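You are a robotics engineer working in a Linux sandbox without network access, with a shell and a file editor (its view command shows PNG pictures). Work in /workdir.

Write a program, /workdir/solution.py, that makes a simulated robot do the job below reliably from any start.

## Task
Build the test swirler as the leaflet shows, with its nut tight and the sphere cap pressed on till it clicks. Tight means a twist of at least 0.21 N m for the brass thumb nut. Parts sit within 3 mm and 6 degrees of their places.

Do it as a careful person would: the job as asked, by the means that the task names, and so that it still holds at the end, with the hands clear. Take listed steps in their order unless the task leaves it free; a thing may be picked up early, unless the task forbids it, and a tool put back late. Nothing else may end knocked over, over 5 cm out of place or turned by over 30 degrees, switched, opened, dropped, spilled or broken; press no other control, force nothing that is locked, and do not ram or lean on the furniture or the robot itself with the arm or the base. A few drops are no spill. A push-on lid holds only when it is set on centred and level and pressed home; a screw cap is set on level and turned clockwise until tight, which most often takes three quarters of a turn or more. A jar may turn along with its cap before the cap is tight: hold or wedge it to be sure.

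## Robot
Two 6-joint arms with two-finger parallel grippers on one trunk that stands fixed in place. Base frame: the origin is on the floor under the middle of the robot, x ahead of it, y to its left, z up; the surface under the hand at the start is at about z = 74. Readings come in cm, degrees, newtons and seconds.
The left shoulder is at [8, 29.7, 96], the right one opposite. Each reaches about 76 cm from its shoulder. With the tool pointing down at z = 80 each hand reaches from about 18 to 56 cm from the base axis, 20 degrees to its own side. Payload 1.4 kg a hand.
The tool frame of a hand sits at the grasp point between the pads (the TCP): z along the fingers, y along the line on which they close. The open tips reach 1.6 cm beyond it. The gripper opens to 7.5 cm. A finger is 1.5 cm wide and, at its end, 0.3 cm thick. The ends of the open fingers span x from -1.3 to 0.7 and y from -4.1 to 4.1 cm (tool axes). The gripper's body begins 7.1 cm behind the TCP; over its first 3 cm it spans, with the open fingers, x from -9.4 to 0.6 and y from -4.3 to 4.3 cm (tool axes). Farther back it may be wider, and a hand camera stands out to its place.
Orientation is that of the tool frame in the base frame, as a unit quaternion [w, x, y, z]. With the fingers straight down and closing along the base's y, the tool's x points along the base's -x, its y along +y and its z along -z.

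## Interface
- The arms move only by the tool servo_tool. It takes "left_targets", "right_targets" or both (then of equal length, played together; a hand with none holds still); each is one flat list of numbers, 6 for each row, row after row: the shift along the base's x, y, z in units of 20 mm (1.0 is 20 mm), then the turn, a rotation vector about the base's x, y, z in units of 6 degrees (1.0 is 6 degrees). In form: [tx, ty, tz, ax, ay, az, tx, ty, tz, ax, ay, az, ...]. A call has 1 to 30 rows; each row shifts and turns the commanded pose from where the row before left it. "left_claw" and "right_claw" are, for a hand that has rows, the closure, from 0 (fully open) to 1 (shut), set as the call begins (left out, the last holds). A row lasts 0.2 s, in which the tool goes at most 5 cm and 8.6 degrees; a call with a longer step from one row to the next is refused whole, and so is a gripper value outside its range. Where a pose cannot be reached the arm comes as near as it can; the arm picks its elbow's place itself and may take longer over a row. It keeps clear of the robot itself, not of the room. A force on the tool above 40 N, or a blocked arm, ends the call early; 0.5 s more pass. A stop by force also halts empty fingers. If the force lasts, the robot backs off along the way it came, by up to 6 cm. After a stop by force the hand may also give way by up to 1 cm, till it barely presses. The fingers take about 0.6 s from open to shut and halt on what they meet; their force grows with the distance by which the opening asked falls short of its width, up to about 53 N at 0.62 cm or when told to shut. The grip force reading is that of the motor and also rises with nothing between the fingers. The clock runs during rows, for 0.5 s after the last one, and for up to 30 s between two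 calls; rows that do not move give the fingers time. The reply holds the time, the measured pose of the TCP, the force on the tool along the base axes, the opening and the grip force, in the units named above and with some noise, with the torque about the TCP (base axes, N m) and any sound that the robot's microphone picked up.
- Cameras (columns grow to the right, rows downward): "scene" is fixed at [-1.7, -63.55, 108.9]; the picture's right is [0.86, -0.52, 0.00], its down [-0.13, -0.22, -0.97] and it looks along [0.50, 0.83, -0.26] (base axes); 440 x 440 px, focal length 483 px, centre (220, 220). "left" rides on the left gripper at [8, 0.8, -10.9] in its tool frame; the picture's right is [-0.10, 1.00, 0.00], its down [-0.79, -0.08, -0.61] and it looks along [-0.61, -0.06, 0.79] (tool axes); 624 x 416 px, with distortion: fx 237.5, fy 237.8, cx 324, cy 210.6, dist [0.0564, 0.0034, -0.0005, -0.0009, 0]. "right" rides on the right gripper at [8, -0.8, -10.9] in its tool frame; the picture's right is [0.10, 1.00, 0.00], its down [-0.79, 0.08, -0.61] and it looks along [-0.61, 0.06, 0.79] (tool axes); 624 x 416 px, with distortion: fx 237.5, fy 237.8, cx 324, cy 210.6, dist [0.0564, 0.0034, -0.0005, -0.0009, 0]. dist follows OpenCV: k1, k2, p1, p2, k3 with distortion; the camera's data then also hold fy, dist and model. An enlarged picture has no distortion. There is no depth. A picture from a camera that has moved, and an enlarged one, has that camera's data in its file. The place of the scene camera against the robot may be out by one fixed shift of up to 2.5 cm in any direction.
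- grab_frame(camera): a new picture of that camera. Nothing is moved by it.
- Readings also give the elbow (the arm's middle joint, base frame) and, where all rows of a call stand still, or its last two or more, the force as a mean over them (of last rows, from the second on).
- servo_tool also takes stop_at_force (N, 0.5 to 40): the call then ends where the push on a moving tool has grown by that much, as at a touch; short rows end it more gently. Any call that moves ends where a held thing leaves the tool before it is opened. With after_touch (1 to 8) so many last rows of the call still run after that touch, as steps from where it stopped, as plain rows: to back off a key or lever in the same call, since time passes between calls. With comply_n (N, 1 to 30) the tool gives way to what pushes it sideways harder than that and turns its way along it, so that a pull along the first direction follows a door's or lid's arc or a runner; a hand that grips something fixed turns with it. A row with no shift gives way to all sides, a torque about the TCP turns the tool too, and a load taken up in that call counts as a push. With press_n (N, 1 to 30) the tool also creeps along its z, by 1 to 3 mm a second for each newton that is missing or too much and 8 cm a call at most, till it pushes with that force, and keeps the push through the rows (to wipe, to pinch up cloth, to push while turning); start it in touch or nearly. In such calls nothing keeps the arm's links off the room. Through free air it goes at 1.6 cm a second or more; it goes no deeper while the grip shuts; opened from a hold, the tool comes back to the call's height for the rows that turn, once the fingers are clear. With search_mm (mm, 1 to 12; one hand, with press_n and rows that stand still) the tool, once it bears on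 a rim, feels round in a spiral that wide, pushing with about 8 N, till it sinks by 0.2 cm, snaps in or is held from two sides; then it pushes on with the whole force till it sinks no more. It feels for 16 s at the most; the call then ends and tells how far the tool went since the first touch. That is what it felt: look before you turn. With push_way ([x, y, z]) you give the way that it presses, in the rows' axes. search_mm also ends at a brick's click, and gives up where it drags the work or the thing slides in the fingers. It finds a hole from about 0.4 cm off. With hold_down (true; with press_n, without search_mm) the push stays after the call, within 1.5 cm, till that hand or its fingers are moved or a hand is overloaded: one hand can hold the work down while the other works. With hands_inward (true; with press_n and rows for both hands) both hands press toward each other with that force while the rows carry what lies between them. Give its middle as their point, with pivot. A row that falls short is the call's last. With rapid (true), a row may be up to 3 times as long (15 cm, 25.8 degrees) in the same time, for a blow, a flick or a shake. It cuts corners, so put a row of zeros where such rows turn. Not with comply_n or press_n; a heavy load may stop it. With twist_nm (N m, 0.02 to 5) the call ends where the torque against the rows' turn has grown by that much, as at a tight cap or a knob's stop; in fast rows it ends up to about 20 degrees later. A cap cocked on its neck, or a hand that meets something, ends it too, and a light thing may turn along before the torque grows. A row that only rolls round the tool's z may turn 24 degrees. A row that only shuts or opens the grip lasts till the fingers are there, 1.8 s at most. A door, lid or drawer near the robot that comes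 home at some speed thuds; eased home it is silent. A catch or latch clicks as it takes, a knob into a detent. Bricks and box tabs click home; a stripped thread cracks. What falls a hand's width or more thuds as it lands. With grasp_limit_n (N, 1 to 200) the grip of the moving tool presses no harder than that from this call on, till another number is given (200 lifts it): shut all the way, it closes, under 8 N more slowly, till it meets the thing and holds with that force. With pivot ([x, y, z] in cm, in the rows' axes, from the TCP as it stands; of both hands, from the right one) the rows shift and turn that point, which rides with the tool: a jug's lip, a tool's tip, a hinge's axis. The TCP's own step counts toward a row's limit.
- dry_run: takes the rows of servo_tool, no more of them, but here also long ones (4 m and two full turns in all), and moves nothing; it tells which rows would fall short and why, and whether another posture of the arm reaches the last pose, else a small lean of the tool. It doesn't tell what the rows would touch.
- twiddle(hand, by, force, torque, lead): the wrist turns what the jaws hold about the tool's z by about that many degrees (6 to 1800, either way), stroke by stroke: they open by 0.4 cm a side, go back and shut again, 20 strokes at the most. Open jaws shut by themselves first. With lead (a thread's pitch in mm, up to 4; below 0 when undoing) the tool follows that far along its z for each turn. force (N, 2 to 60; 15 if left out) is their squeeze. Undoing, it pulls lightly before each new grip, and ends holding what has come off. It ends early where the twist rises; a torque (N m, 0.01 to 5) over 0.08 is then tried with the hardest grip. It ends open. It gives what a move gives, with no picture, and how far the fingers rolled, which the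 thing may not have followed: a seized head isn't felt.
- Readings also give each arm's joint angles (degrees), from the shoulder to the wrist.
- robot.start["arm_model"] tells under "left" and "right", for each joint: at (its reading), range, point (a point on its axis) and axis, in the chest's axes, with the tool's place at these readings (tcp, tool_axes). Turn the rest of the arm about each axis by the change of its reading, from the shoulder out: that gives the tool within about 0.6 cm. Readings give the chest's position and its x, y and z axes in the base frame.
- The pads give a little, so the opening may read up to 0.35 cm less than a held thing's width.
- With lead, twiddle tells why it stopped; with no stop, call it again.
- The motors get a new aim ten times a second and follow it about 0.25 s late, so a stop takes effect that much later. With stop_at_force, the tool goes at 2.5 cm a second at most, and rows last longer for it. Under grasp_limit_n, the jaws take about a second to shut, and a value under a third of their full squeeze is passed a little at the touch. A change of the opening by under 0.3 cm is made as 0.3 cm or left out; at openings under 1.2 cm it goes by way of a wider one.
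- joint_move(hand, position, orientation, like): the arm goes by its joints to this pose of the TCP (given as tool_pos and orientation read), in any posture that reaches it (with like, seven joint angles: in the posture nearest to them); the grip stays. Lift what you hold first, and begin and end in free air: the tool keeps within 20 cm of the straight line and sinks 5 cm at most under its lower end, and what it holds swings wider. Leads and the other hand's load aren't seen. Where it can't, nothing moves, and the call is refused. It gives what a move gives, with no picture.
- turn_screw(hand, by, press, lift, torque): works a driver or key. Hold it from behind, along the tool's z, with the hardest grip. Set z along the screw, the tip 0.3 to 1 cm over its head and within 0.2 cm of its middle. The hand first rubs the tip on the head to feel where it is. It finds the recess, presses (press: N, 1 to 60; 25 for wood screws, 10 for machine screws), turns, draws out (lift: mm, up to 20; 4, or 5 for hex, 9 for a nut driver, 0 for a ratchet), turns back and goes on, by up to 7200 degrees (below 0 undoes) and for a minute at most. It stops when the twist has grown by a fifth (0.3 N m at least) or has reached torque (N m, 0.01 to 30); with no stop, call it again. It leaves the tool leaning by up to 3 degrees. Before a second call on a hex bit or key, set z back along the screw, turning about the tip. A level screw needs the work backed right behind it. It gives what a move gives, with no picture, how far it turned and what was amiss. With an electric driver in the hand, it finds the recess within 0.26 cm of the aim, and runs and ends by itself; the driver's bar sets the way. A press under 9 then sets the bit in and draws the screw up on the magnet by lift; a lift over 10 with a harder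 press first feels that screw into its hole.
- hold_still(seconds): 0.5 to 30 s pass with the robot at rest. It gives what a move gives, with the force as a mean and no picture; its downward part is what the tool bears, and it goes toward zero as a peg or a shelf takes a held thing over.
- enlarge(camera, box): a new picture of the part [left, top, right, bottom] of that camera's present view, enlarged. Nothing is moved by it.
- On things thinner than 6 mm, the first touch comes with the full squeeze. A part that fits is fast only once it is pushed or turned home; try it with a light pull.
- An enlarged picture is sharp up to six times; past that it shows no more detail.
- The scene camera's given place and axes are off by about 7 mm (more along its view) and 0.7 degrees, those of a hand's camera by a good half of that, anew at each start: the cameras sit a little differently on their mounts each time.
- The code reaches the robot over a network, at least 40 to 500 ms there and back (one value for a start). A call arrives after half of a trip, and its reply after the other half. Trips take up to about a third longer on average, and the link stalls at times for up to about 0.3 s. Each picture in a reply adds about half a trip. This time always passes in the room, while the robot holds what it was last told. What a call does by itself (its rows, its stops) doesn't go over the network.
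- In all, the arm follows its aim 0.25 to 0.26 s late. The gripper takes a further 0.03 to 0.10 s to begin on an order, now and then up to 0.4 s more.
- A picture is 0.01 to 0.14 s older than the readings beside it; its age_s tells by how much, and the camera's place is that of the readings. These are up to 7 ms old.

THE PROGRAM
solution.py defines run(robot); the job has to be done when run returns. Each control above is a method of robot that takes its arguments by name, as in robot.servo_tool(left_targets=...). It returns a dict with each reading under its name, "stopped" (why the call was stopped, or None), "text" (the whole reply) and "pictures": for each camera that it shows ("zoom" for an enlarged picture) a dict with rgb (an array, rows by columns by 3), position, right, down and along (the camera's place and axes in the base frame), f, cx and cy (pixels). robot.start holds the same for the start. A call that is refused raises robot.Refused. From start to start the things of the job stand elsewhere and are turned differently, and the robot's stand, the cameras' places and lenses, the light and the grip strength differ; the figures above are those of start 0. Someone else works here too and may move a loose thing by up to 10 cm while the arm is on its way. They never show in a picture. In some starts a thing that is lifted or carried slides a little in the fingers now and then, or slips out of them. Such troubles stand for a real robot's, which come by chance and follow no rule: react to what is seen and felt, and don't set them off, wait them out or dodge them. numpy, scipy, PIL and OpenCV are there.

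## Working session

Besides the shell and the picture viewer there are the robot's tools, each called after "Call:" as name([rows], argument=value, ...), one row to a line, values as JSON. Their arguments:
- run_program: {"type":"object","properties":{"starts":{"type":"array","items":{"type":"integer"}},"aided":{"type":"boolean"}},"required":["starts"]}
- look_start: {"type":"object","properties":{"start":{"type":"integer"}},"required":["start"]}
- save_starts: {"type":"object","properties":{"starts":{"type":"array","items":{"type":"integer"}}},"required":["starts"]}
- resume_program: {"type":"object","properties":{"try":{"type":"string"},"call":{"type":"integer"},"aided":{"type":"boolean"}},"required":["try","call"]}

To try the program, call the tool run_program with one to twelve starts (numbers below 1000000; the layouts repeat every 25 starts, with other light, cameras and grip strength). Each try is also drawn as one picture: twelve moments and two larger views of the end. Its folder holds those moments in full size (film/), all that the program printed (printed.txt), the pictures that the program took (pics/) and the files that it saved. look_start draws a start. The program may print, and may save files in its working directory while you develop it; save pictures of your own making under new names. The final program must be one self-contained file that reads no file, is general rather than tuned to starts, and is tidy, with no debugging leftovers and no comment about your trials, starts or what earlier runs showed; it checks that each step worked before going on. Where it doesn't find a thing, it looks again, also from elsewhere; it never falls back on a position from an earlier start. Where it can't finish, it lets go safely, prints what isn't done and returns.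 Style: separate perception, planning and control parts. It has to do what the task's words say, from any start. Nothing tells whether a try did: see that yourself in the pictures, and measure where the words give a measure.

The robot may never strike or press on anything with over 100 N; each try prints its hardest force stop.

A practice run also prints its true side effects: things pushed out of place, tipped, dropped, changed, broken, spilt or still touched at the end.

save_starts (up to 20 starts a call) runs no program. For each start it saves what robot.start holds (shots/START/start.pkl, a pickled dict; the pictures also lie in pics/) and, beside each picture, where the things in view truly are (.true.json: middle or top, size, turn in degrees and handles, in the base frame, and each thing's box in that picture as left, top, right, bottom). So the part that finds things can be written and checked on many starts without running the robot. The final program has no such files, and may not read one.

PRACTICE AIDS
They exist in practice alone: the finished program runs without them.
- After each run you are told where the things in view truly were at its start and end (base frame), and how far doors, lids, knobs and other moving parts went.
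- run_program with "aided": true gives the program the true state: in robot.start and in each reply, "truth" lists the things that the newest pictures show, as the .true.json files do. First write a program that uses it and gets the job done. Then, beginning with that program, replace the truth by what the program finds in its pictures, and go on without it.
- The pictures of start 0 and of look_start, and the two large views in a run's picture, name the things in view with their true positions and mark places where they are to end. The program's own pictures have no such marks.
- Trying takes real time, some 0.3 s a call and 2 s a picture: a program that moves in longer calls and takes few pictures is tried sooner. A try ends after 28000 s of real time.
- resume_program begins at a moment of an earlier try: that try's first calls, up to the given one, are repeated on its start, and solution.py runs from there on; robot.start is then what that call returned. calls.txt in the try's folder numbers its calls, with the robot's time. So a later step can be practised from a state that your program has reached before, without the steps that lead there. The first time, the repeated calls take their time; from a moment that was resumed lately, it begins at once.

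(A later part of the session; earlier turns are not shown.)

Call:
run_program(starts=[75,76,77,78,79,80,82,83,84,86])

```text
start 75: the program ran to its end; ended at 2492 s after 1027 calls; force stops 0; side effects: none; picture: runs/031_start75/film.png
truly, at the start (base frame, cm): swirler back plate middle [44.6, 13.3, 80.8], turned -177.0 degrees; swirler vane middle [39.5, 41.4, 76.5], turned -112.0 degrees; swirler vane middle [36.9, 35.1, 76.5], turned -112.0 degrees; swirler vane middle [43.0, 40.0, 76.5], turned -112.0 degrees; swirler vane middle [40.5, 33.7, 76.5], turned -112.0 degrees; swirler vane middle [46.6, 38.5, 76.5], turned -112.0 degrees; swirler vane middle [44.0, 32.2, 76.5], turned -112.0 degrees; swirler vane middle [50.1, 37.1, 76.5], turned -112.0 degrees; swirler vane middle [47.5, 30.8, 76.5], turned -112.0 degrees; swirler vane middle [53.6, 35.7, 76.5], turned -112.0 degrees; swirler hub middle [61.7, 17.5, 76.7], turned 96.0 degrees; swirler shroud middle [49.9, -5.6, 76.0], turned 76.0 degrees; neck plug middle [34.0, -13.4, 75.1], turned 98.0 degrees; clamp collar middle [49.4, -26.6, 74.4], turned 89.0 degrees; brass thumb nut middle [31.2, 6.3, 74.7], turned -164.0 degrees; sphere cap middle [37.8, -0.4, 75.0], turned 42.0 degrees
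truly, at the end (base frame, cm): swirler back plate middle [44.6, 13.3, 80.8], turned -177.0 degrees; swirler vane middle [47.2, 9.3, 76.5], turned -27.0 degrees; swirler vane middle [44.0, 8.6, 76.5], turned 114.0 degrees; swirler vane middle [43.5, 17.8, 76.5], turned -47.0 degrees; swirler vane middle [48.9, 15.1, 76.5], turned -126.0 degrees; swirler vane middle [40.8, 16.1, 76.5], turned -7.0 degrees; swirler vane middle [46.7, 17.4, 76.5], turned -87.0 degrees; swirler vane middle [49.1, 11.9, 76.5], turned -167.0 degrees; swirler vane middle [41.2, 10.0, 76.5], turned 73.0 degrees; swirler vane middle [52.3, 22.1, 76.1], turned -149.0 degrees; swirler hub middle [44.6, 13.3, 78.1], turned -105.0 degrees; swirler shroud middle [49.9, -5.6, 76.0], turned 76.0 degrees; neck plug middle [34.0, -13.4, 75.1], turned 98.0 degrees; clamp collar middle [49.4, -26.6, 74.4], turned 89.0 degrees; brass thumb nut middle [31.2, 6.3, 74.7], turned -164.0 degrees; sphere cap middle [37.8, -0.4, 75.0], turned 42.0 degrees
Trouble: a part has slipped out of the left hand
Trouble: a part has slipped out of the left hand
Trouble: a part has slipped out of the left hand
Trouble: the vane is not where it was
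Trouble: index -1 is out of bounds for axis 0 with size 0
Trouble: the vane is not where it was
Trouble: the vane is not where it was
Trouble: a part has slipped out of the left hand
Trouble: the vane is not to be seen in its seat
Trouble: no grip takes the vane to its place
Trouble: the vane is not where it was
Trouble: the vane is not where it was
Trouble: no grip takes the vane to its place
Trouble: no grip takes the vane to its place
Trouble: no grip takes the vane to its place
Trouble: no grip takes the vane to its place
Trouble: no grip takes the vane to its place
Trouble: no grip takes the vane to its place
Trouble: no grip takes the vane to its place
Trouble: no grip takes the vane to its place
Not done: vane put on, shroud put on, neck plug put on, collar put on, nut put on, nut tightened, sphere cap put on

start 76: the program ran to its end; ended at 2036 s after 808 calls; force stops 0; side effects: none; picture: runs/031_start76/film.png
truly, at the start (base frame, cm): swirler back plate middle [49.8, 22.4, 80.8], turned -99.0 degrees; swirler vane middle [44.2, 48.3, 76.5], turned -75.0 degrees; swirler vane middle [46.0, 41.7, 76.5], turned -75.0 degrees; swirler vane middle [47.9, 49.2, 76.5], turned -75.0 degrees; swirler vane middle [49.6, 42.7, 76.5], turned -75.0 degrees; swirler vane middle [51.6, 50.2, 76.5], turned -75.0 degrees; swirler vane middle [53.3, 43.6, 76.5], turned -75.0 degrees; swirler vane middle [55.3, 51.2, 76.5], turned -75.0 degrees; swirler vane middle [57.0, 44.6, 76.5], turned -75.0 degrees; swirler vane middle [58.9, 52.1, 76.5], turned -75.0 degrees; swirler hub middle [31.1, 14.7, 76.7], turned 67.0 degrees; swirler shroud middle [55.1, 1.0, 76.0], turned -138.0 degrees; neck plug middle [31.0, 2.3, 75.1], turned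 79.0 degrees; clamp collar middle [37.6, 11.0, 74.4], turned 160.0 degrees; brass thumb nut middle [62.5, 20.5, 74.7], turned 170.0 degrees; sphere cap middle [38.8, 1.0, 75.0], turned 38.0 degrees
truly, at the end (base frame, cm): swirler back plate middle [49.7, 22.3, 80.8], turned 173.0 degrees; swirler vane middle [46.8, 48.1, 75.6], turned -73.0 degrees; swirler vane middle [45.0, 22.9, 76.5], turned 23.0 degrees; swirler vane middle [52.6, 26.1, 76.5], turned 83.0 degrees; swirler vane middle [53.9, 20.2, 76.5], turned -177.0 degrees; swirler vane middle [51.6, 18.0, 76.5], turned 144.0 degrees; swirler vane middle [46.5, 25.8, 76.5], turned -17.0 degrees; swirler vane middle [45.8, 19.8, 76.5], turned 63.0 degrees; swirler vane middle [48.3, 17.8, 76.5], turned -77.0 degrees; swirler vane middle [54.3, 23.4, 76.5], turned -136.0 degrees; swirler hub middle [49.7, 22.3, 78.1], turned 113.0 degrees; swirler shroud middle [55.1, 1.0, 76.0], turned -138.0 degrees; neck plug middle [31.0, 2.3, 75.1], turned 79.0 degrees; clamp collar middle [37.6, 11.0, 74.4], turned 160.0 degrees; brass thumb nut middle [62.5, 20.5, 74.7], turned 170.0 degrees; sphere cap middle [38.8, 1.0, 75.0], turned 38.0 degrees
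Trouble: a part has slipped out of the left hand
Trouble: the rack is not where it was
Trouble: the rack is not where it was
Trouble: the rack is not where it was
Trouble: the rack is not where it was
Trouble: the rack is not where it was
Trouble: a part has slipped out of the left hand
Trouble: no grip takes the vane to its place
Trouble: a part has slipped out of the left hand
Trouble: no grip takes the vane to its place
Trouble: no grip takes the vane to its place
Trouble: no grip takes the vane to its place
Trouble: no grip takes the vane to its place
Trouble: no grip takes the vane to its place
Trouble: no grip takes the vane to its place
Trouble: no grip takes the vane to its place
Trouble: no grip takes the vane to its place
Trouble: no grip takes the vane to its place
Trouble: no grip takes the vane to its place
Trouble: no grip takes the vane to its place
Not done: vane put on, shroud put on, neck plug put on, collar put on, nut put on, nut tightened, sphere cap put on

start 77: the program ran to its end; ended at 1787 s after 802 calls; force stops 0; side effects: none; picture: runs/031_start77/film.png
truly, at the start (base frame, cm): swirler back plate middle [45.4, 12.8, 80.8], turned -75.0 degrees; swirler vane middle [33.0, 40.8, 76.5], turned -108.0 degrees; swirler vane middle [30.9, 34.3, 76.5], turned -108.0 degrees; swirler vane middle [36.6, 39.6, 76.5], turned -108.0 degrees; swirler vane middle [34.5, 33.1, 76.5], turned -108.0 degrees; swirler vane middle [40.2, 38.4, 76.5], turned -108.0 degrees; swirler vane middle [38.1, 32.0, 76.5], turned -108.0 degrees; swirler vane middle [43.8, 37.3, 76.5], turned -108.0 degrees; swirler vane middle [41.7, 30.8, 76.5], turned -108.0 degrees; swirler vane middle [47.5, 36.1, 76.5], turned -108.0 degrees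; swirler hub middle [60.9, 34.1, 76.7], turned 101.0 degrees; swirler shroud middle [54.5, -10.1, 76.0], turned 24.0 degrees; neck plug middle [30.2, 11.0, 75.1], turned 114.0 degrees; clamp collar middle [28.5, 1.7, 74.4], turned 149.0 degrees; brass thumb nut middle [31.1, -7.2, 74.7], turned -8.0 degrees; sphere cap middle [39.7, -17.3, 75.0], turned 171.0 degrees
truly, at the end (base frame, cm): swirler back plate middle [45.6, 13.0, 80.8], turned 47.0 degrees; swirler vane middle [42.7, 16.8, 76.5], turned -23.0 degrees; swirler vane middle [45.8, 17.7, 76.5], turned -63.0 degrees; swirler vane middle [41.0, 14.1, 76.5], turned 17.0 degrees; swirler vane middle [41.4, 10.9, 76.5], turned -123.0 degrees; swirler shroud middle [45.6, 13.1, 80.0], turned 61.0 degrees; neck plug middle [45.6, 13.0, 82.5], turned 44.0 degrees; clamp collar middle [45.5, 13.0, 84.0], turned -106.0 degrees; brass thumb nut middle [45.6, 13.0, 85.2], turned 115.0 degrees; strap clamp middle [32.8, -40.7, 74.5], turned -90.0 degrees; clamp thumb nut middle [32.8, -49.5, 74.7], turned 180.0 degrees; locating dowel middle [39.1, -33.5, 77.2], turned -90.0 degrees; vane holder middle [39.3, 35.2, 74.7], turned -108.0 degrees; rest button middle [39.1, -28.5, 76.3], turned -90.0 degrees; clamp thumb nut middle [32.8, -55.5, 74.7], turned 180.0 degrees; rest button middle [44.3, -33.5, 76.3], turned -90.0 degrees
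Trouble: a part has slipped out of the left hand
Trouble: a part has slipped out of the left hand
Trouble: no grip takes the sphere cap to its place
Trouble: no grip takes the sphere cap to its place
Trouble: no grip takes the sphere cap to its place
Trouble: no grip takes the sphere cap to its place
Trouble: no grip takes the sphere cap to its place
Trouble: no grip takes the sphere cap to its place
Trouble: no grip takes the sphere cap to its place
Trouble: no grip takes the sphere cap to its place
Trouble: no grip takes the sphere cap to its place
Trouble: no grip takes the sphere cap to its place
Trouble: no grip takes the sphere cap to its place
Trouble: no grip takes the sphere cap to its place
Trouble: no grip takes the sphere cap to its place
Trouble: no grip takes the sphere cap to its place
Trouble: no grip takes the sphere cap to its place
Trouble: no grip takes the sphere cap to its place
Trouble: no grip takes the sphere cap to its place
Trouble: no grip takes the sphere cap to its place
Not done: sphere cap put on

start 78: the program ran to its end; ended at 1639 s after 745 calls; force stops 0; side effects: none; picture: runs/031_start78/film.png
truly, at the start (base frame, cm): swirler back plate middle [56.0, 13.5, 80.8], turned 110.0 degrees; swirler vane middle [43.5, 40.8, 76.5], turned -117.0 degrees; swirler vane middle [40.5, 34.7, 76.5], turned -117.0 degrees; swirler vane middle [46.9, 39.1, 76.5], turned -117.0 degrees; swirler vane middle [43.9, 33.0, 76.5], turned -117.0 degrees; swirler vane middle [50.3, 37.4, 76.5], turned -117.0 degrees; swirler vane middle [47.3, 31.3, 76.5], turned -117.0 degrees; swirler vane middle [53.7, 35.7, 76.5], turned -117.0 degrees; swirler vane middle [50.7, 29.6, 76.5], turned -117.0 degrees; swirler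 vane middle [57.1, 34.0, 76.5], turned -117.0 degrees; swirler hub middle [32.4, 23.7, 76.7], turned -63.0 degrees; swirler shroud middle [47.8, -7.7, 76.0], turned -178.0 degrees; neck plug middle [34.4, 10.8, 75.1], turned 79.0 degrees; clamp collar middle [62.1, -2.6, 74.4], turned 129.0 degrees; brass thumb nut middle [35.9, -20.7, 74.7], turned -1.0 degrees; sphere cap middle [35.6, -5.0, 75.0], turned -29.0 degrees
truly, at the end (base frame, cm): swirler back plate middle [46.0, 17.2, 80.8], turned 65.0 degrees; swirler shroud middle [46.0, 17.2, 80.0], turned -176.0 degrees; neck plug middle [46.0, 17.2, 82.5], turned 138.0 degrees; clamp collar middle [46.1, 17.2, 84.0], turned -145.0 degrees; brass thumb nut middle [46.0, 17.2, 85.2], turned -106.0 degrees; sphere cap middle [46.0, 17.2, 88.2], turned -9.0 degrees; strap clamp middle [32.8, -45.7, 74.5], turned -90.0 degrees; locating dowel middle [39.1, -38.5, 77.2], turned -90.0 degrees; rest button middle [39.1, -33.5, 76.3], turned -90.0 degrees; clamp thumb nut middle [32.8, -54.5, 74.7], turned 180.0 degrees; short sphere post middle [44.3, -33.5, 77.7], turned -90.0 degrees; rest button middle [44.3, -38.5, 76.3], turned -90.0 degrees; door lever middle [3.9, 52.2, 102.1], turned to -0.0 degrees (shut 0.0, open 40.0); pin holder middle [44.3, -36.0, 74.9], turned -90.0 degrees; tall sphere post middle [49.5, -38.5, 79.2], turned -90.0 degrees; vane holder middle [48.7, 34.4, 74.7], turned -117.0 degrees
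truly, parts that move: door lever turns from 0 (shut) to 40 (open) degrees: -0 at the start, -0 to -0 on the way, -0 at the end
Trouble: a part has slipped out of the left hand
Trouble: a part has slipped out of the left hand
The swirler is built.

start 79: the program ran to its end; ended at 1409 s after 586 calls; force stops 0; side effects: none; picture: runs/031_start79/film.png
truly, at the start (base frame, cm): swirler back plate middle [51.2, 10.0, 80.8], turned -155.0 degrees; swirler vane middle [47.7, 40.1, 76.5], turned -108.0 degrees; swirler vane middle [45.6, 33.6, 76.5], turned -108.0 degrees; swirler vane middle [51.3, 38.9, 76.5], turned -108.0 degrees; swirler vane middle [49.2, 32.4, 76.5], turned -108.0 degrees; swirler vane middle [54.9, 37.7, 76.5], turned -108.0 degrees; swirler vane middle [52.8, 31.2, 76.5], turned -108.0 degrees; swirler vane middle [58.5, 36.5, 76.5], turned -108.0 degrees; swirler vane middle [56.4, 30.0, 76.5], turned -108.0 degrees; swirler vane middle [62.1, 35.3, 76.5], turned -108.0 degrees; swirler hub middle [34.4, 39.3, 76.7], turned 6.0 degrees; swirler shroud middle [49.4, -16.1, 76.0], turned 52.0 degrees; neck plug middle [33.8, 3.6, 75.1], turned -165.0 degrees; clamp collar middle [28.7, 16.5, 74.4], turned -171.0 degrees; brass thumb nut middle [35.8, 21.4, 74.7], turned 154.0 degrees; sphere cap middle [35.2, -25.0, 75.0], turned 97.0 degrees
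truly, at the end (base frame, cm): swirler back plate middle [44.6, 13.7, 80.8], turned -24.0 degrees; swirler vane middle [43.4, 9.2, 76.5], turned 106.0 degrees; swirler vane middle [31.1, 21.0, 74.2], turned -105.0 degrees; swirler vane middle [39.9, 14.1, 76.5], turned 26.0 degrees; swirler vane middle [47.3, 17.6, 76.5], turned -94.0 degrees; swirler vane middle [41.2, 17.0, 76.5], turned 166.0 degrees; swirler vane middle [44.1, 18.4, 76.5], turned -54.0 degrees; swirler vane middle [49.1, 15.0, 76.5], turned 46.0 degrees; swirler vane middle [48.8, 11.8, 76.5], turned 6.0 degrees; swirler vane middle [46.6, 9.5, 76.5], turned 146.0 degrees; swirler hub middle [44.6, 13.7, 78.1], turned -145.0 degrees; swirler shroud middle [49.4, -16.1, 76.0], turned 52.0 degrees; neck plug middle [33.8, 3.6, 75.1], turned -165.0 degrees; clamp collar middle [28.7, 16.5, 74.4], turned -171.0 degrees; brass thumb nut middle [35.8, 21.4, 74.7], turned 154.0 degrees; sphere cap middle [35.2, -25.0, 75.0], turned 97.0 degrees
truly, parts that move: door lever turns from 0 (shut) to 40 (open) degrees: -0 at the start, -0 to -0 on the way, -0 at the end
Trouble: a part has slipped out of the left hand
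Trouble: a part has slipped out of the left hand
Trouble: the robot refused a call: row 1 steps farther than a row can; nothing moved
Trouble: the vane is not to be seen in its seat
Trouble: a part has slipped out of the left hand
Trouble: no grip takes the vane to its place
Trouble: no grip takes the vane to its place
Trouble: no grip takes the vane to its place
Trouble: no grip takes the vane to its place
Trouble: no grip takes the vane to its place
Trouble: no grip takes the vane to its place
Trouble: no grip takes the vane to its place
Trouble: no grip takes the vane to its place
Trouble: no grip takes the vane to its place
Trouble: no grip takes the vane to its place
Trouble: no grip takes the vane to its place
Trouble: no grip takes the vane to its place
Trouble: no grip takes the vane to its place
Trouble: no grip takes the vane to its place
Trouble: no grip takes the vane to its place
Not done: vane put on, shroud put on, neck plug put on, collar put on, nut put on, nut tightened, sphere cap put on

start 80: the program ran to its end; ended at 2697 s after 1169 calls; force stops 0; side effects: none; picture: runs/031_start80/film.png
truly, at the start (base frame, cm): swirler back plate middle [58.6, 9.3, 80.8], turned -174.0 degrees; swirler vane middle [43.8, 34.8, 76.5], turned -91.0 degrees; swirler vane middle [43.7, 28.0, 76.5], turned -91.0 degrees; swirler vane middle [47.6, 34.7, 76.5], turned -91.0 degrees; swirler vane middle [47.5, 27.9, 76.5], turned -91.0 degrees; swirler vane middle [51.4, 34.6, 76.5], turned -91.0 degrees; swirler vane middle [51.3, 27.8, 76.5], turned -91.0 degrees; swirler vane middle [55.2, 34.5, 76.5], turned -91.0 degrees; swirler vane middle [55.1, 27.7, 76.5], turned -91.0 degrees; swirler vane middle [59.0, 34.5, 76.5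], turned -91.0 degrees; swirler hub middle [39.5, 12.3, 76.7], turned -174.0 degrees; swirler shroud middle [59.1, -8.5, 76.0], turned -78.0 degrees; neck plug middle [37.8, -7.8, 75.1], turned 139.0 degrees; clamp collar middle [46.0, 2.1, 74.4], turned -101.0 degrees; brass thumb nut middle [44.7, -15.8, 74.7], turned 92.0 degrees; sphere cap middle [41.5, 2.5, 75.0], turned -123.0 degrees
truly, at the end (base frame, cm): swirler back plate middle [44.1, 13.3, 80.8], turned 177.0 degrees; swirler vane middle [46.2, 9.1, 76.5], turned 146.0 degrees; swirler shroud middle [44.1, 13.4, 80.0], turned -78.0 degrees; neck plug middle [44.1, 13.3, 82.5], turned -12.0 degrees; clamp collar middle [44.2, 13.3, 84.0], turned -92.0 degrees; brass thumb nut middle [44.2, 13.3, 85.2], turned -140.0 degrees; sphere cap middle [44.2, 13.3, 88.2], turned 175.0 degrees; door lever middle [8.9, 47.2, 102.1], turned to -0.0 degrees (shut 0.0, open 40.0); rest button middle [44.1, -38.5, 76.3], turned -90.0 degrees; strap clamp middle [37.8, -50.7, 74.5], turned -90.0 degrees; locating dowel middle [44.1, -43.5, 77.2], turned -90.0 degrees; short sphere post middle [49.3, -38.5, 77.7], turned -90.0 degrees; rest button middle [49.3, -43.5, 76.3], turned -90.0 degrees; clamp thumb nut middle [37.8, -59.5, 74.7], turned 180.0 degrees; pin holder middle [49.3, -41.0, 74.9], turned -90.0 degrees; vane holder middle [51.3, 31.2, 74.7], turned -91.0 degrees
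truly, parts that move: door lever turns from 0 (shut) to 40 (open) degrees: -0 at the start, -0 to -0 on the way, -0 at the end
Trouble: a part has slipped out of the left hand
Trouble: the shroud does not sit well
Trouble: a part has slipped out of the left hand
Trouble: the nut does not go in
Trouble: a part has slipped out of the left hand
Trouble: the sphere cap is not where it was
The swirler is built.

start 82: the program ran to its end; ended at 1714 s after 755 calls; force stops 0; side effects: none; picture: runs/031_start82/film.png
truly, at the start (base frame, cm): swirler back plate middle [48.4, 5.0, 80.8], turned -78.0 degrees; swirler vane middle [38.0, 28.3, 76.5], turned -97.0 degrees; swirler vane middle [37.2, 21.6, 76.5], turned -97.0 degrees; swirler vane middle [41.8, 27.9, 76.5], turned -97.0 degrees; swirler vane middle [41.0, 21.1, 76.5], turned -97.0 degrees; swirler vane middle [45.6, 27.4, 76.5], turned -97.0 degrees; swirler vane middle [44.8, 20.7, 76.5], turned -97.0 degrees; swirler vane middle [49.4, 26.9, 76.5], turned -97.0 degrees; swirler vane middle [48.5, 20.2, 76.5], turned -97.0 degrees; swirler vane middle [53.1, 26.5, 76.5], turned -97.0 degrees; swirler hub middle [64.9, 36.4, 76.7], turned 45.0 degrees; swirler shroud middle [48.3, -12.9, 76.0], turned 6.0 degrees; neck plug middle [70.3, 23.8, 75.1], turned -174.0 degrees; clamp collar middle [36.8, -2.4, 74.4], turned 139.0 degrees; brass thumb nut middle [40.5, -24.0, 74.7], turned 31.0 degrees; sphere cap middle [46.4, -25.2, 75.0], turned -175.0 degrees
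truly, at the end (base frame, cm): swirler back plate middle [41.5, 7.4, 80.8], turned 46.0 degrees; swirler shroud middle [41.6, 7.3, 80.0], turned 27.0 degrees; neck plug middle [41.5, 7.4, 82.5], turned 159.0 degrees; brass thumb nut middle [41.5, 7.4, 85.2], turned -83.0 degrees; sphere cap middle [41.5, 7.4, 88.2], turned -66.0 degrees; door lever middle [8.9, 47.2, 102.1], turned to -0.0 degrees (shut 0.0, open 40.0); rest button middle [44.1, -38.5, 76.3], turned -90.0 degrees; strap clamp middle [37.8, -50.7, 74.5], turned -90.0 degrees; locating dowel middle [44.1, -43.5, 77.2], turned -90.0 degrees; vane holder middle [45.1, 24.0, 74.7], turned -97.0 degrees; short sphere post middle [49.3, -38.5, 77.7], turned -90.0 degrees; rest button middle [49.3, -43.5, 76.3], turned -90.0 degrees; clamp thumb nut middle [37.8, -59.5, 74.7], turned 180.0 degrees; pin holder middle [49.3, -41.0, 74.9], turned -90.0 degrees; tall sphere post middle [54.5, -43.5, 79.2], turned -90.0 degrees; heel post middle [54.5, -38.5, 77.2], turned -90.0 degrees
truly, parts that move: door lever turns from 0 (shut) to 40 (open) degrees: -0 at the start, -0 to -0 on the way, -0 at the end
Trouble: a part has slipped out of the right hand
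Trouble: a part has slipped out of the left hand
The swirler is built.

start 83: the program ran to its end; ended at 3221 s after 1416 calls; force stops 0; side effects: none; picture: runs/031_start83/film.png
truly, at the start (base frame, cm): swirler back plate middle [49.9, 7.2, 80.8], turned 87.0 degrees; swirler vane middle [45.6, 31.1, 76.5], turned -95.0 degrees; swirler vane middle [45.1, 24.3, 76.5], turned -95.0 degrees; swirler vane middle [49.4, 30.8, 76.5], turned -95.0 degrees; swirler vane middle [48.8, 24.0, 76.5], turned -95.0 degrees; swirler vane middle [53.2, 30.5, 76.5], turned -95.0 degrees; swirler vane middle [52.6, 23.7, 76.5], turned -95.0 degrees; swirler vane middle [57.0, 30.2, 76.5], turned -95.0 degrees; swirler vane middle [56.4, 23.4, 76.5], turned -95.0 degrees; swirler vane middle [60.8, 29.9, 76.5], turned -95.0 degrees; swirler hub middle [37.9, 31.3, 76.7], turned 37.0 degrees; swirler shroud middle [39.3, -15.8, 76.0], turned 36.0 degrees; neck plug middle [32.6, 17.8, 75.1], turned 135.0 degrees; clamp collar middle [53.3, -9.4, 74.4], turned 34.0 degrees; brass thumb nut middle [31.1, 7.2, 74.7], turned -154.0 degrees; sphere cap middle [37.2, 2.4, 75.0], turned 76.0 degrees
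truly, at the end (base frame, cm): swirler back plate middle [41.0, 10.5, 80.8], turned -106.0 degrees; swirler vane middle [37.8, 13.8, 76.5], turned -16.0 degrees; swirler vane middle [37.1, 7.9, 76.5], turned 64.0 degrees; swirler vane middle [45.6, 11.6, 76.5], turned -136.0 degrees; swirler vane middle [48.5, 24.0, 76.5], turned -95.0 degrees; swirler vane middle [40.7, 15.2, 76.5], turned -56.0 degrees; swirler vane middle [52.9, 23.6, 76.5], turned -95.0 degrees; swirler vane middle [36.3, 11.0, 76.5], turned -156.0 degrees; swirler vane middle [43.8, 14.3, 76.5], turned -96.0 degrees; swirler vane middle [60.7, 29.8, 76.5], turned -95.0 degrees; swirler hub middle [41.0, 10.5, 78.1], turned -121.0 degrees; swirler shroud middle [39.3, -15.8, 76.0], turned 36.0 degrees; neck plug middle [32.6, 17.8, 75.1], turned 135.0 degrees; clamp collar middle [53.3, -9.4, 74.4], turned 34.0 degrees; brass thumb nut middle [31.1, 7.2, 74.7], turned -154.0 degrees; sphere cap middle [37.2, 2.4, 75.0], turned 76.0 degrees
truly, parts that move: door lever turns from 0 (shut) to 40 (open) degrees: -0 at the start, -0 to -0 on the way, -0 at the end
Trouble: a part has slipped out of the left hand
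Trouble: the fingers missed the vane
Trouble: the fingers missed the vane
Trouble: index -1 is out of bounds for axis 0 with size 0
Trouble: the vane is not where it was
Trouble: index -1 is out of bounds for axis 0 with size 0
Trouble: the fingers missed the vane
Trouble: the rack is not where it was
Trouble: the rack is not where it was
Trouble: the rack is not where it was
Trouble: the rack is not where it was
Trouble: the rack is not where it was
Trouble: the rack is not where it was
Trouble: the rack is not where it was
Trouble: the rack is not where it was
Not done: vane put on, shroud put on, neck plug put on, collar put on, nut put on, nut tightened, sphere cap put on

start 84: the program ran to its end; ended at 1678 s after 824 calls; force stops 0; side effects: none; picture: runs/031_start84/film.png
truly, at the start (base frame, cm): swirler back plate middle [62.5, 8.5, 80.8], turned -2.0 degrees; swirler vane middle [49.1, 32.9, 76.5], turned -104.0 degrees; swirler vane middle [47.4, 26.3, 76.5], turned -104.0 degrees; swirler vane middle [52.8, 32.0, 76.5], turned -104.0 degrees; swirler vane middle [51.1, 25.4, 76.5], turned -104.0 degrees; swirler vane middle [56.4, 31.1, 76.5], turned -104.0 degrees; swirler vane middle [54.8, 24.5, 76.5], turned -104.0 degrees; swirler vane middle [60.1, 30.2, 76.5], turned -104.0 degrees; swirler vane middle [58.5, 23.6, 76.5], turned -104.0 degrees; swirler vane middle [63.8, 29.3, 76.5], turned -104.0 degrees; swirler hub middle [50.2, 12.2, 76.7], turned 122.0 degrees; swirler shroud middle [54.5, -22.9, 76.0], turned -97.0 degrees; neck plug middle [37.9, 8.6, 75.1], turned -127.0 degrees; clamp collar middle [41.4, -8.0, 74.4], turned -151.0 degrees; brass thumb nut middle [47.8, -11.1, 74.7], turned -104.0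 degrees; sphere cap middle [39.4, -20.2, 75.0], turned -55.0 degrees
truly, at the end (base frame, cm): swirler back plate middle [39.3, 6.8, 80.8], turned 143.0 degrees; swirler shroud middle [39.4, 6.7, 80.0], turned -62.0 degrees; neck plug middle [39.3, 6.8, 82.5], turned -137.0 degrees; brass thumb nut middle [39.3, 6.8, 85.2], turned 132.0 degrees; sphere cap middle [39.3, 6.8, 88.2], turned -143.0 degrees; rest button middle [44.1, -38.5, 76.3], turned -90.0 degrees; locating dowel middle [44.1, -43.5, 77.2], turned -90.0 degrees; strap clamp middle [37.8, -50.7, 74.5], turned -90.0 degrees; short sphere post middle [49.3, -38.5, 77.7], turned -90.0 degrees; rest button middle [49.3, -43.5, 76.3], turned -90.0 degrees; pin holder middle [49.3, -41.0, 74.9], turned -90.0 degrees; tall sphere post middle [54.5, -43.5, 79.2], turned -90.0 degrees; heel post middle [54.5, -38.5, 77.2], turned -90.0 degrees; vane holder middle [55.5, 27.8, 74.7], turned -104.0 degrees; strap clamp middle [37.8, -74.3, 74.5], turned -90.0 degrees
Trouble: the hub is not where it was
Trouble: a part has slipped out of the left hand
The swirler is built.

start 86: the program ran to its end; ended at 1779 s after 775 calls; force stops 0; side effects: none; picture: runs/031_start86/film.png
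truly, at the start (base frame, cm): swirler back plate middle [53.2, 13.6, 80.8], turned -100.0 degrees; swirler vane middle [39.6, 34.8, 76.5], turned -89.0 degrees; swirler vane middle [39.7, 28.0, 76.5], turned -89.0 degrees; swirler vane middle [43.4, 34.8, 76.5], turned -89.0 degrees; swirler vane middle [43.5, 28.0, 76.5], turned -89.0 degrees; swirler vane middle [47.2, 34.8, 76.5], turned -89.0 degrees; swirler vane middle [47.3, 28.0, 76.5], turned -89.0 degrees; swirler vane middle [51.0, 34.9, 76.5], turned -89.0 degrees; swirler vane middle [51.1, 28.1, 76.5], turned -89.0 degrees; swirler vane middle [54.8, 34.9, 76.5], turned -89.0 degrees; swirler hub middle [31.6, 39.3, 76.7], turned -33.0 degrees; swirler shroud middle [47.6, -7.3, 76.0], turned -127.0 degrees; neck plug middle [31.0, 3.0, 75.1], turned -15.0 degrees; clamp collar middle [28.9, -3.1, 74.4], turned 71.0 degrees; brass thumb nut middle [30.8, 19.6, 74.7], turned -147.0 degrees; sphere cap middle [41.4, 14.8, 75.0], turned -175.0 degrees
truly, at the end (base frame, cm): swirler back plate middle [45.6, 14.8, 80.8], turned -96.0 degrees; swirler vane middle [48.2, 10.9, 76.5], turned 154.0 degrees; swirler vane middle [40.9, 14.5, 76.5], turned -146.0 degrees; swirler vane middle [50.1, 13.5, 76.5], turned -166.0 degrees; swirler vane middle [44.5, 19.4, 76.5], turned -46.0 degrees; swirler vane middle [45.1, 10.1, 76.5], turned 115.0 degrees; swirler vane middle [41.8, 17.6, 76.5], turned -6.0 degrees; swirler vane middle [49.9, 16.7, 76.5], turned -126.0 degrees; swirler vane middle [47.7, 19.0, 76.5], turned -86.0 degrees; swirler hub middle [45.6, 14.8, 78.1], turned 36.0 degrees; swirler shroud middle [45.6, 14.8, 80.0], turned -97.0 degrees; neck plug middle [45.7, 14.8, 82.5], turned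 74.0 degrees; clamp collar middle [45.7, 14.8, 84.0], turned 155.0 degrees; brass thumb nut middle [45.6, 14.8, 85.2], turned 119.0 degrees; sphere cap middle [45.6, 14.8, 88.2], turned -13.0 degrees; strap clamp middle [32.8, -45.7, 74.5], turned -90.0 degrees
Trouble: a part has slipped out of the left hand
Trouble: the fingers missed the hub
The swirler is built.
```

```bash
cd /workdir; ls; ls runs | tail -20; wc src/*; cat dev/build.sh; cat dev/brief.sh; cat dev/drops.py
```

```text
bak
dev
pics
runs
shots
solution.py
src
start0
027_start55
027_start56
027_start57
027_start58
027_start59
027_start60
027_start61
028_start54
029_start54
030_start54
031_start75
031_start76
031_start77
031_start78
031_start79
031_start80
031_start82
031_start83
031_start84
031_start86
    92    296   2379 src/a_geom.py
   105    628   5047 src/b_kin.py
   215   1139   9470 src/c_shapes.py
    54    290   2525 src/d_hand.py
   194   1235   9716 src/e_kit.py
   228   1460  11448 src/f_fit.py
    94    530   4364 src/g_calib.py
   181    992   9522 src/h_survey.py
   151    914   8132 src/i_eyes.py
   151   1049   9398 src/i_search.py
   390   2607  21921 src/k_plan.py
   209   1228  11075 src/l_strategy.py
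   132    590   5710 src/m_control.py
   278   1498  13873 src/n_job.py
   185    949   9311 src/o_scout.py
   118    474   5068 src/p_job.py
  2777  15879 138959 total
#!/bin/bash
# build.sh            dev solution;  build.sh RUN N  resume from state;  build.sh final
cd /workdir
cat src/[a-z]_*.py dev/tail.py > dev/lib.py
if [ "$1" = final ]; then cat src/[a-z]_*.py | grep -vE '^\s*(note|shown)\(' > solution.py
elif [ -n "$1" ]; then (cat dev/lib.py; echo "RESUME=('/workdir/runs/$1',$2)") > solution.py
else (cat dev/lib.py; echo "RESUME=None") > solution.py; fi
python3 -c "import ast;ast.parse(open('solution.py').read())"
#!/bin/bash
# one line per move
for d in "$@"; do echo "=== $d"; python3 - $d <<'PY'
import sys,re
out=[];tw=[]
for l in open(sys.argv[1]+'/notes.txt'):
    p=l.split()
    if len(p)<2 or not p[0].isdigit(): out.append('\n'+l.rstrip()); continue
    v=lambda i=0:[float(x) for x in re.findall(r'\[([^\]]*)\]',l)[i].replace(',',' ').split()]
    if p[1]=='==':
        m=re.match(r'\d+ == (.*?) \[(\S+) (\S+) \S+\] (\w)\w+ cost (\S+) w (\S+) lean (\S+) (\S+) to (.*)',l)
        to=m[9] if m[9][0]!='[' else '(%.0f,%.0f,%.0f)'%tuple(v(1)[i] for i in (0,1,5))
        out.append('\n%s %s(%.0f,%.0f)%s c%.1f w%.1f l%.0f/%.0f >%s'%(p[0],m[1].split()[-1],float(m[2]),float(m[3]),m[4],float(m[5]),float(m[6]),float(m[7]),float(m[8]),to.split()[-1]))
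    elif p[1]=='in': out.append(' in%.1f'%v()[2])
    elif p[1]=='home': out.append(' h%.1f'%v()[2])
    elif p[1]=='seated': out.append(' s'+(p[2] if p[2] in('None','False') else '(%.2f %.2f %.2f %.0f)'%(*v()[:3],max(map(abs,v()[3:])))))
    elif p[1]=='screwed': out.append(' turned %s gain %.2f'%(p[2],max(v())))
    elif p[1] in('!!','STOP','HEARD','pressed','*'): out.append(' {'+l.strip()[:110]+'}')
    elif p[1]=='##' and p[2]=='end': out.append('\n'+l.strip())
    elif p[1]=='fit' and p[2]=='held':
        s=v()
        if max(map(abs,s[:3]))>.25 or abs(s[4])>3.5: out.append(' slid(%.2f %.2f %.0f)'%(s[0],s[2],s[4]))
print(''.join(out))
PY
done

START=int(os.getcwd().split('start')[-1]); RNG=np.random.default_rng(START); ARMED=[0,0]
def _put(h,arm,thing,target):
    ARMED[0]=thing.kind is not PLATE and ARMED[1]<3 and RNG.uniform()<{VANE:.12,SHROUD:.12,CAP:.15}.get(thing.kind,.3)
spied(Handler,'put',_put)
_follow=Arm.follow
def follow(arm,tools,*a,**k):
    if ARMED[0] and arm.grasp and len(tools)>3:
        ARMED[0]=0; ARMED[1]+=1; n=RNG.integers(1,len(tools)); _follow(arm,tools[:n],rest=0); tools=tools[n:]
        note('* DROP at',arm.pose[:3,3])
        for claw in (max(1-(arm.gap+.8)/FULL_GAP,0),1): arm.robot.servo_tool(**{arm.hand+'_targets':[0]*24,arm.hand+'_claw':claw})
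    return _follow(arm,tools,*a,**k)
Arm.follow=follow
```

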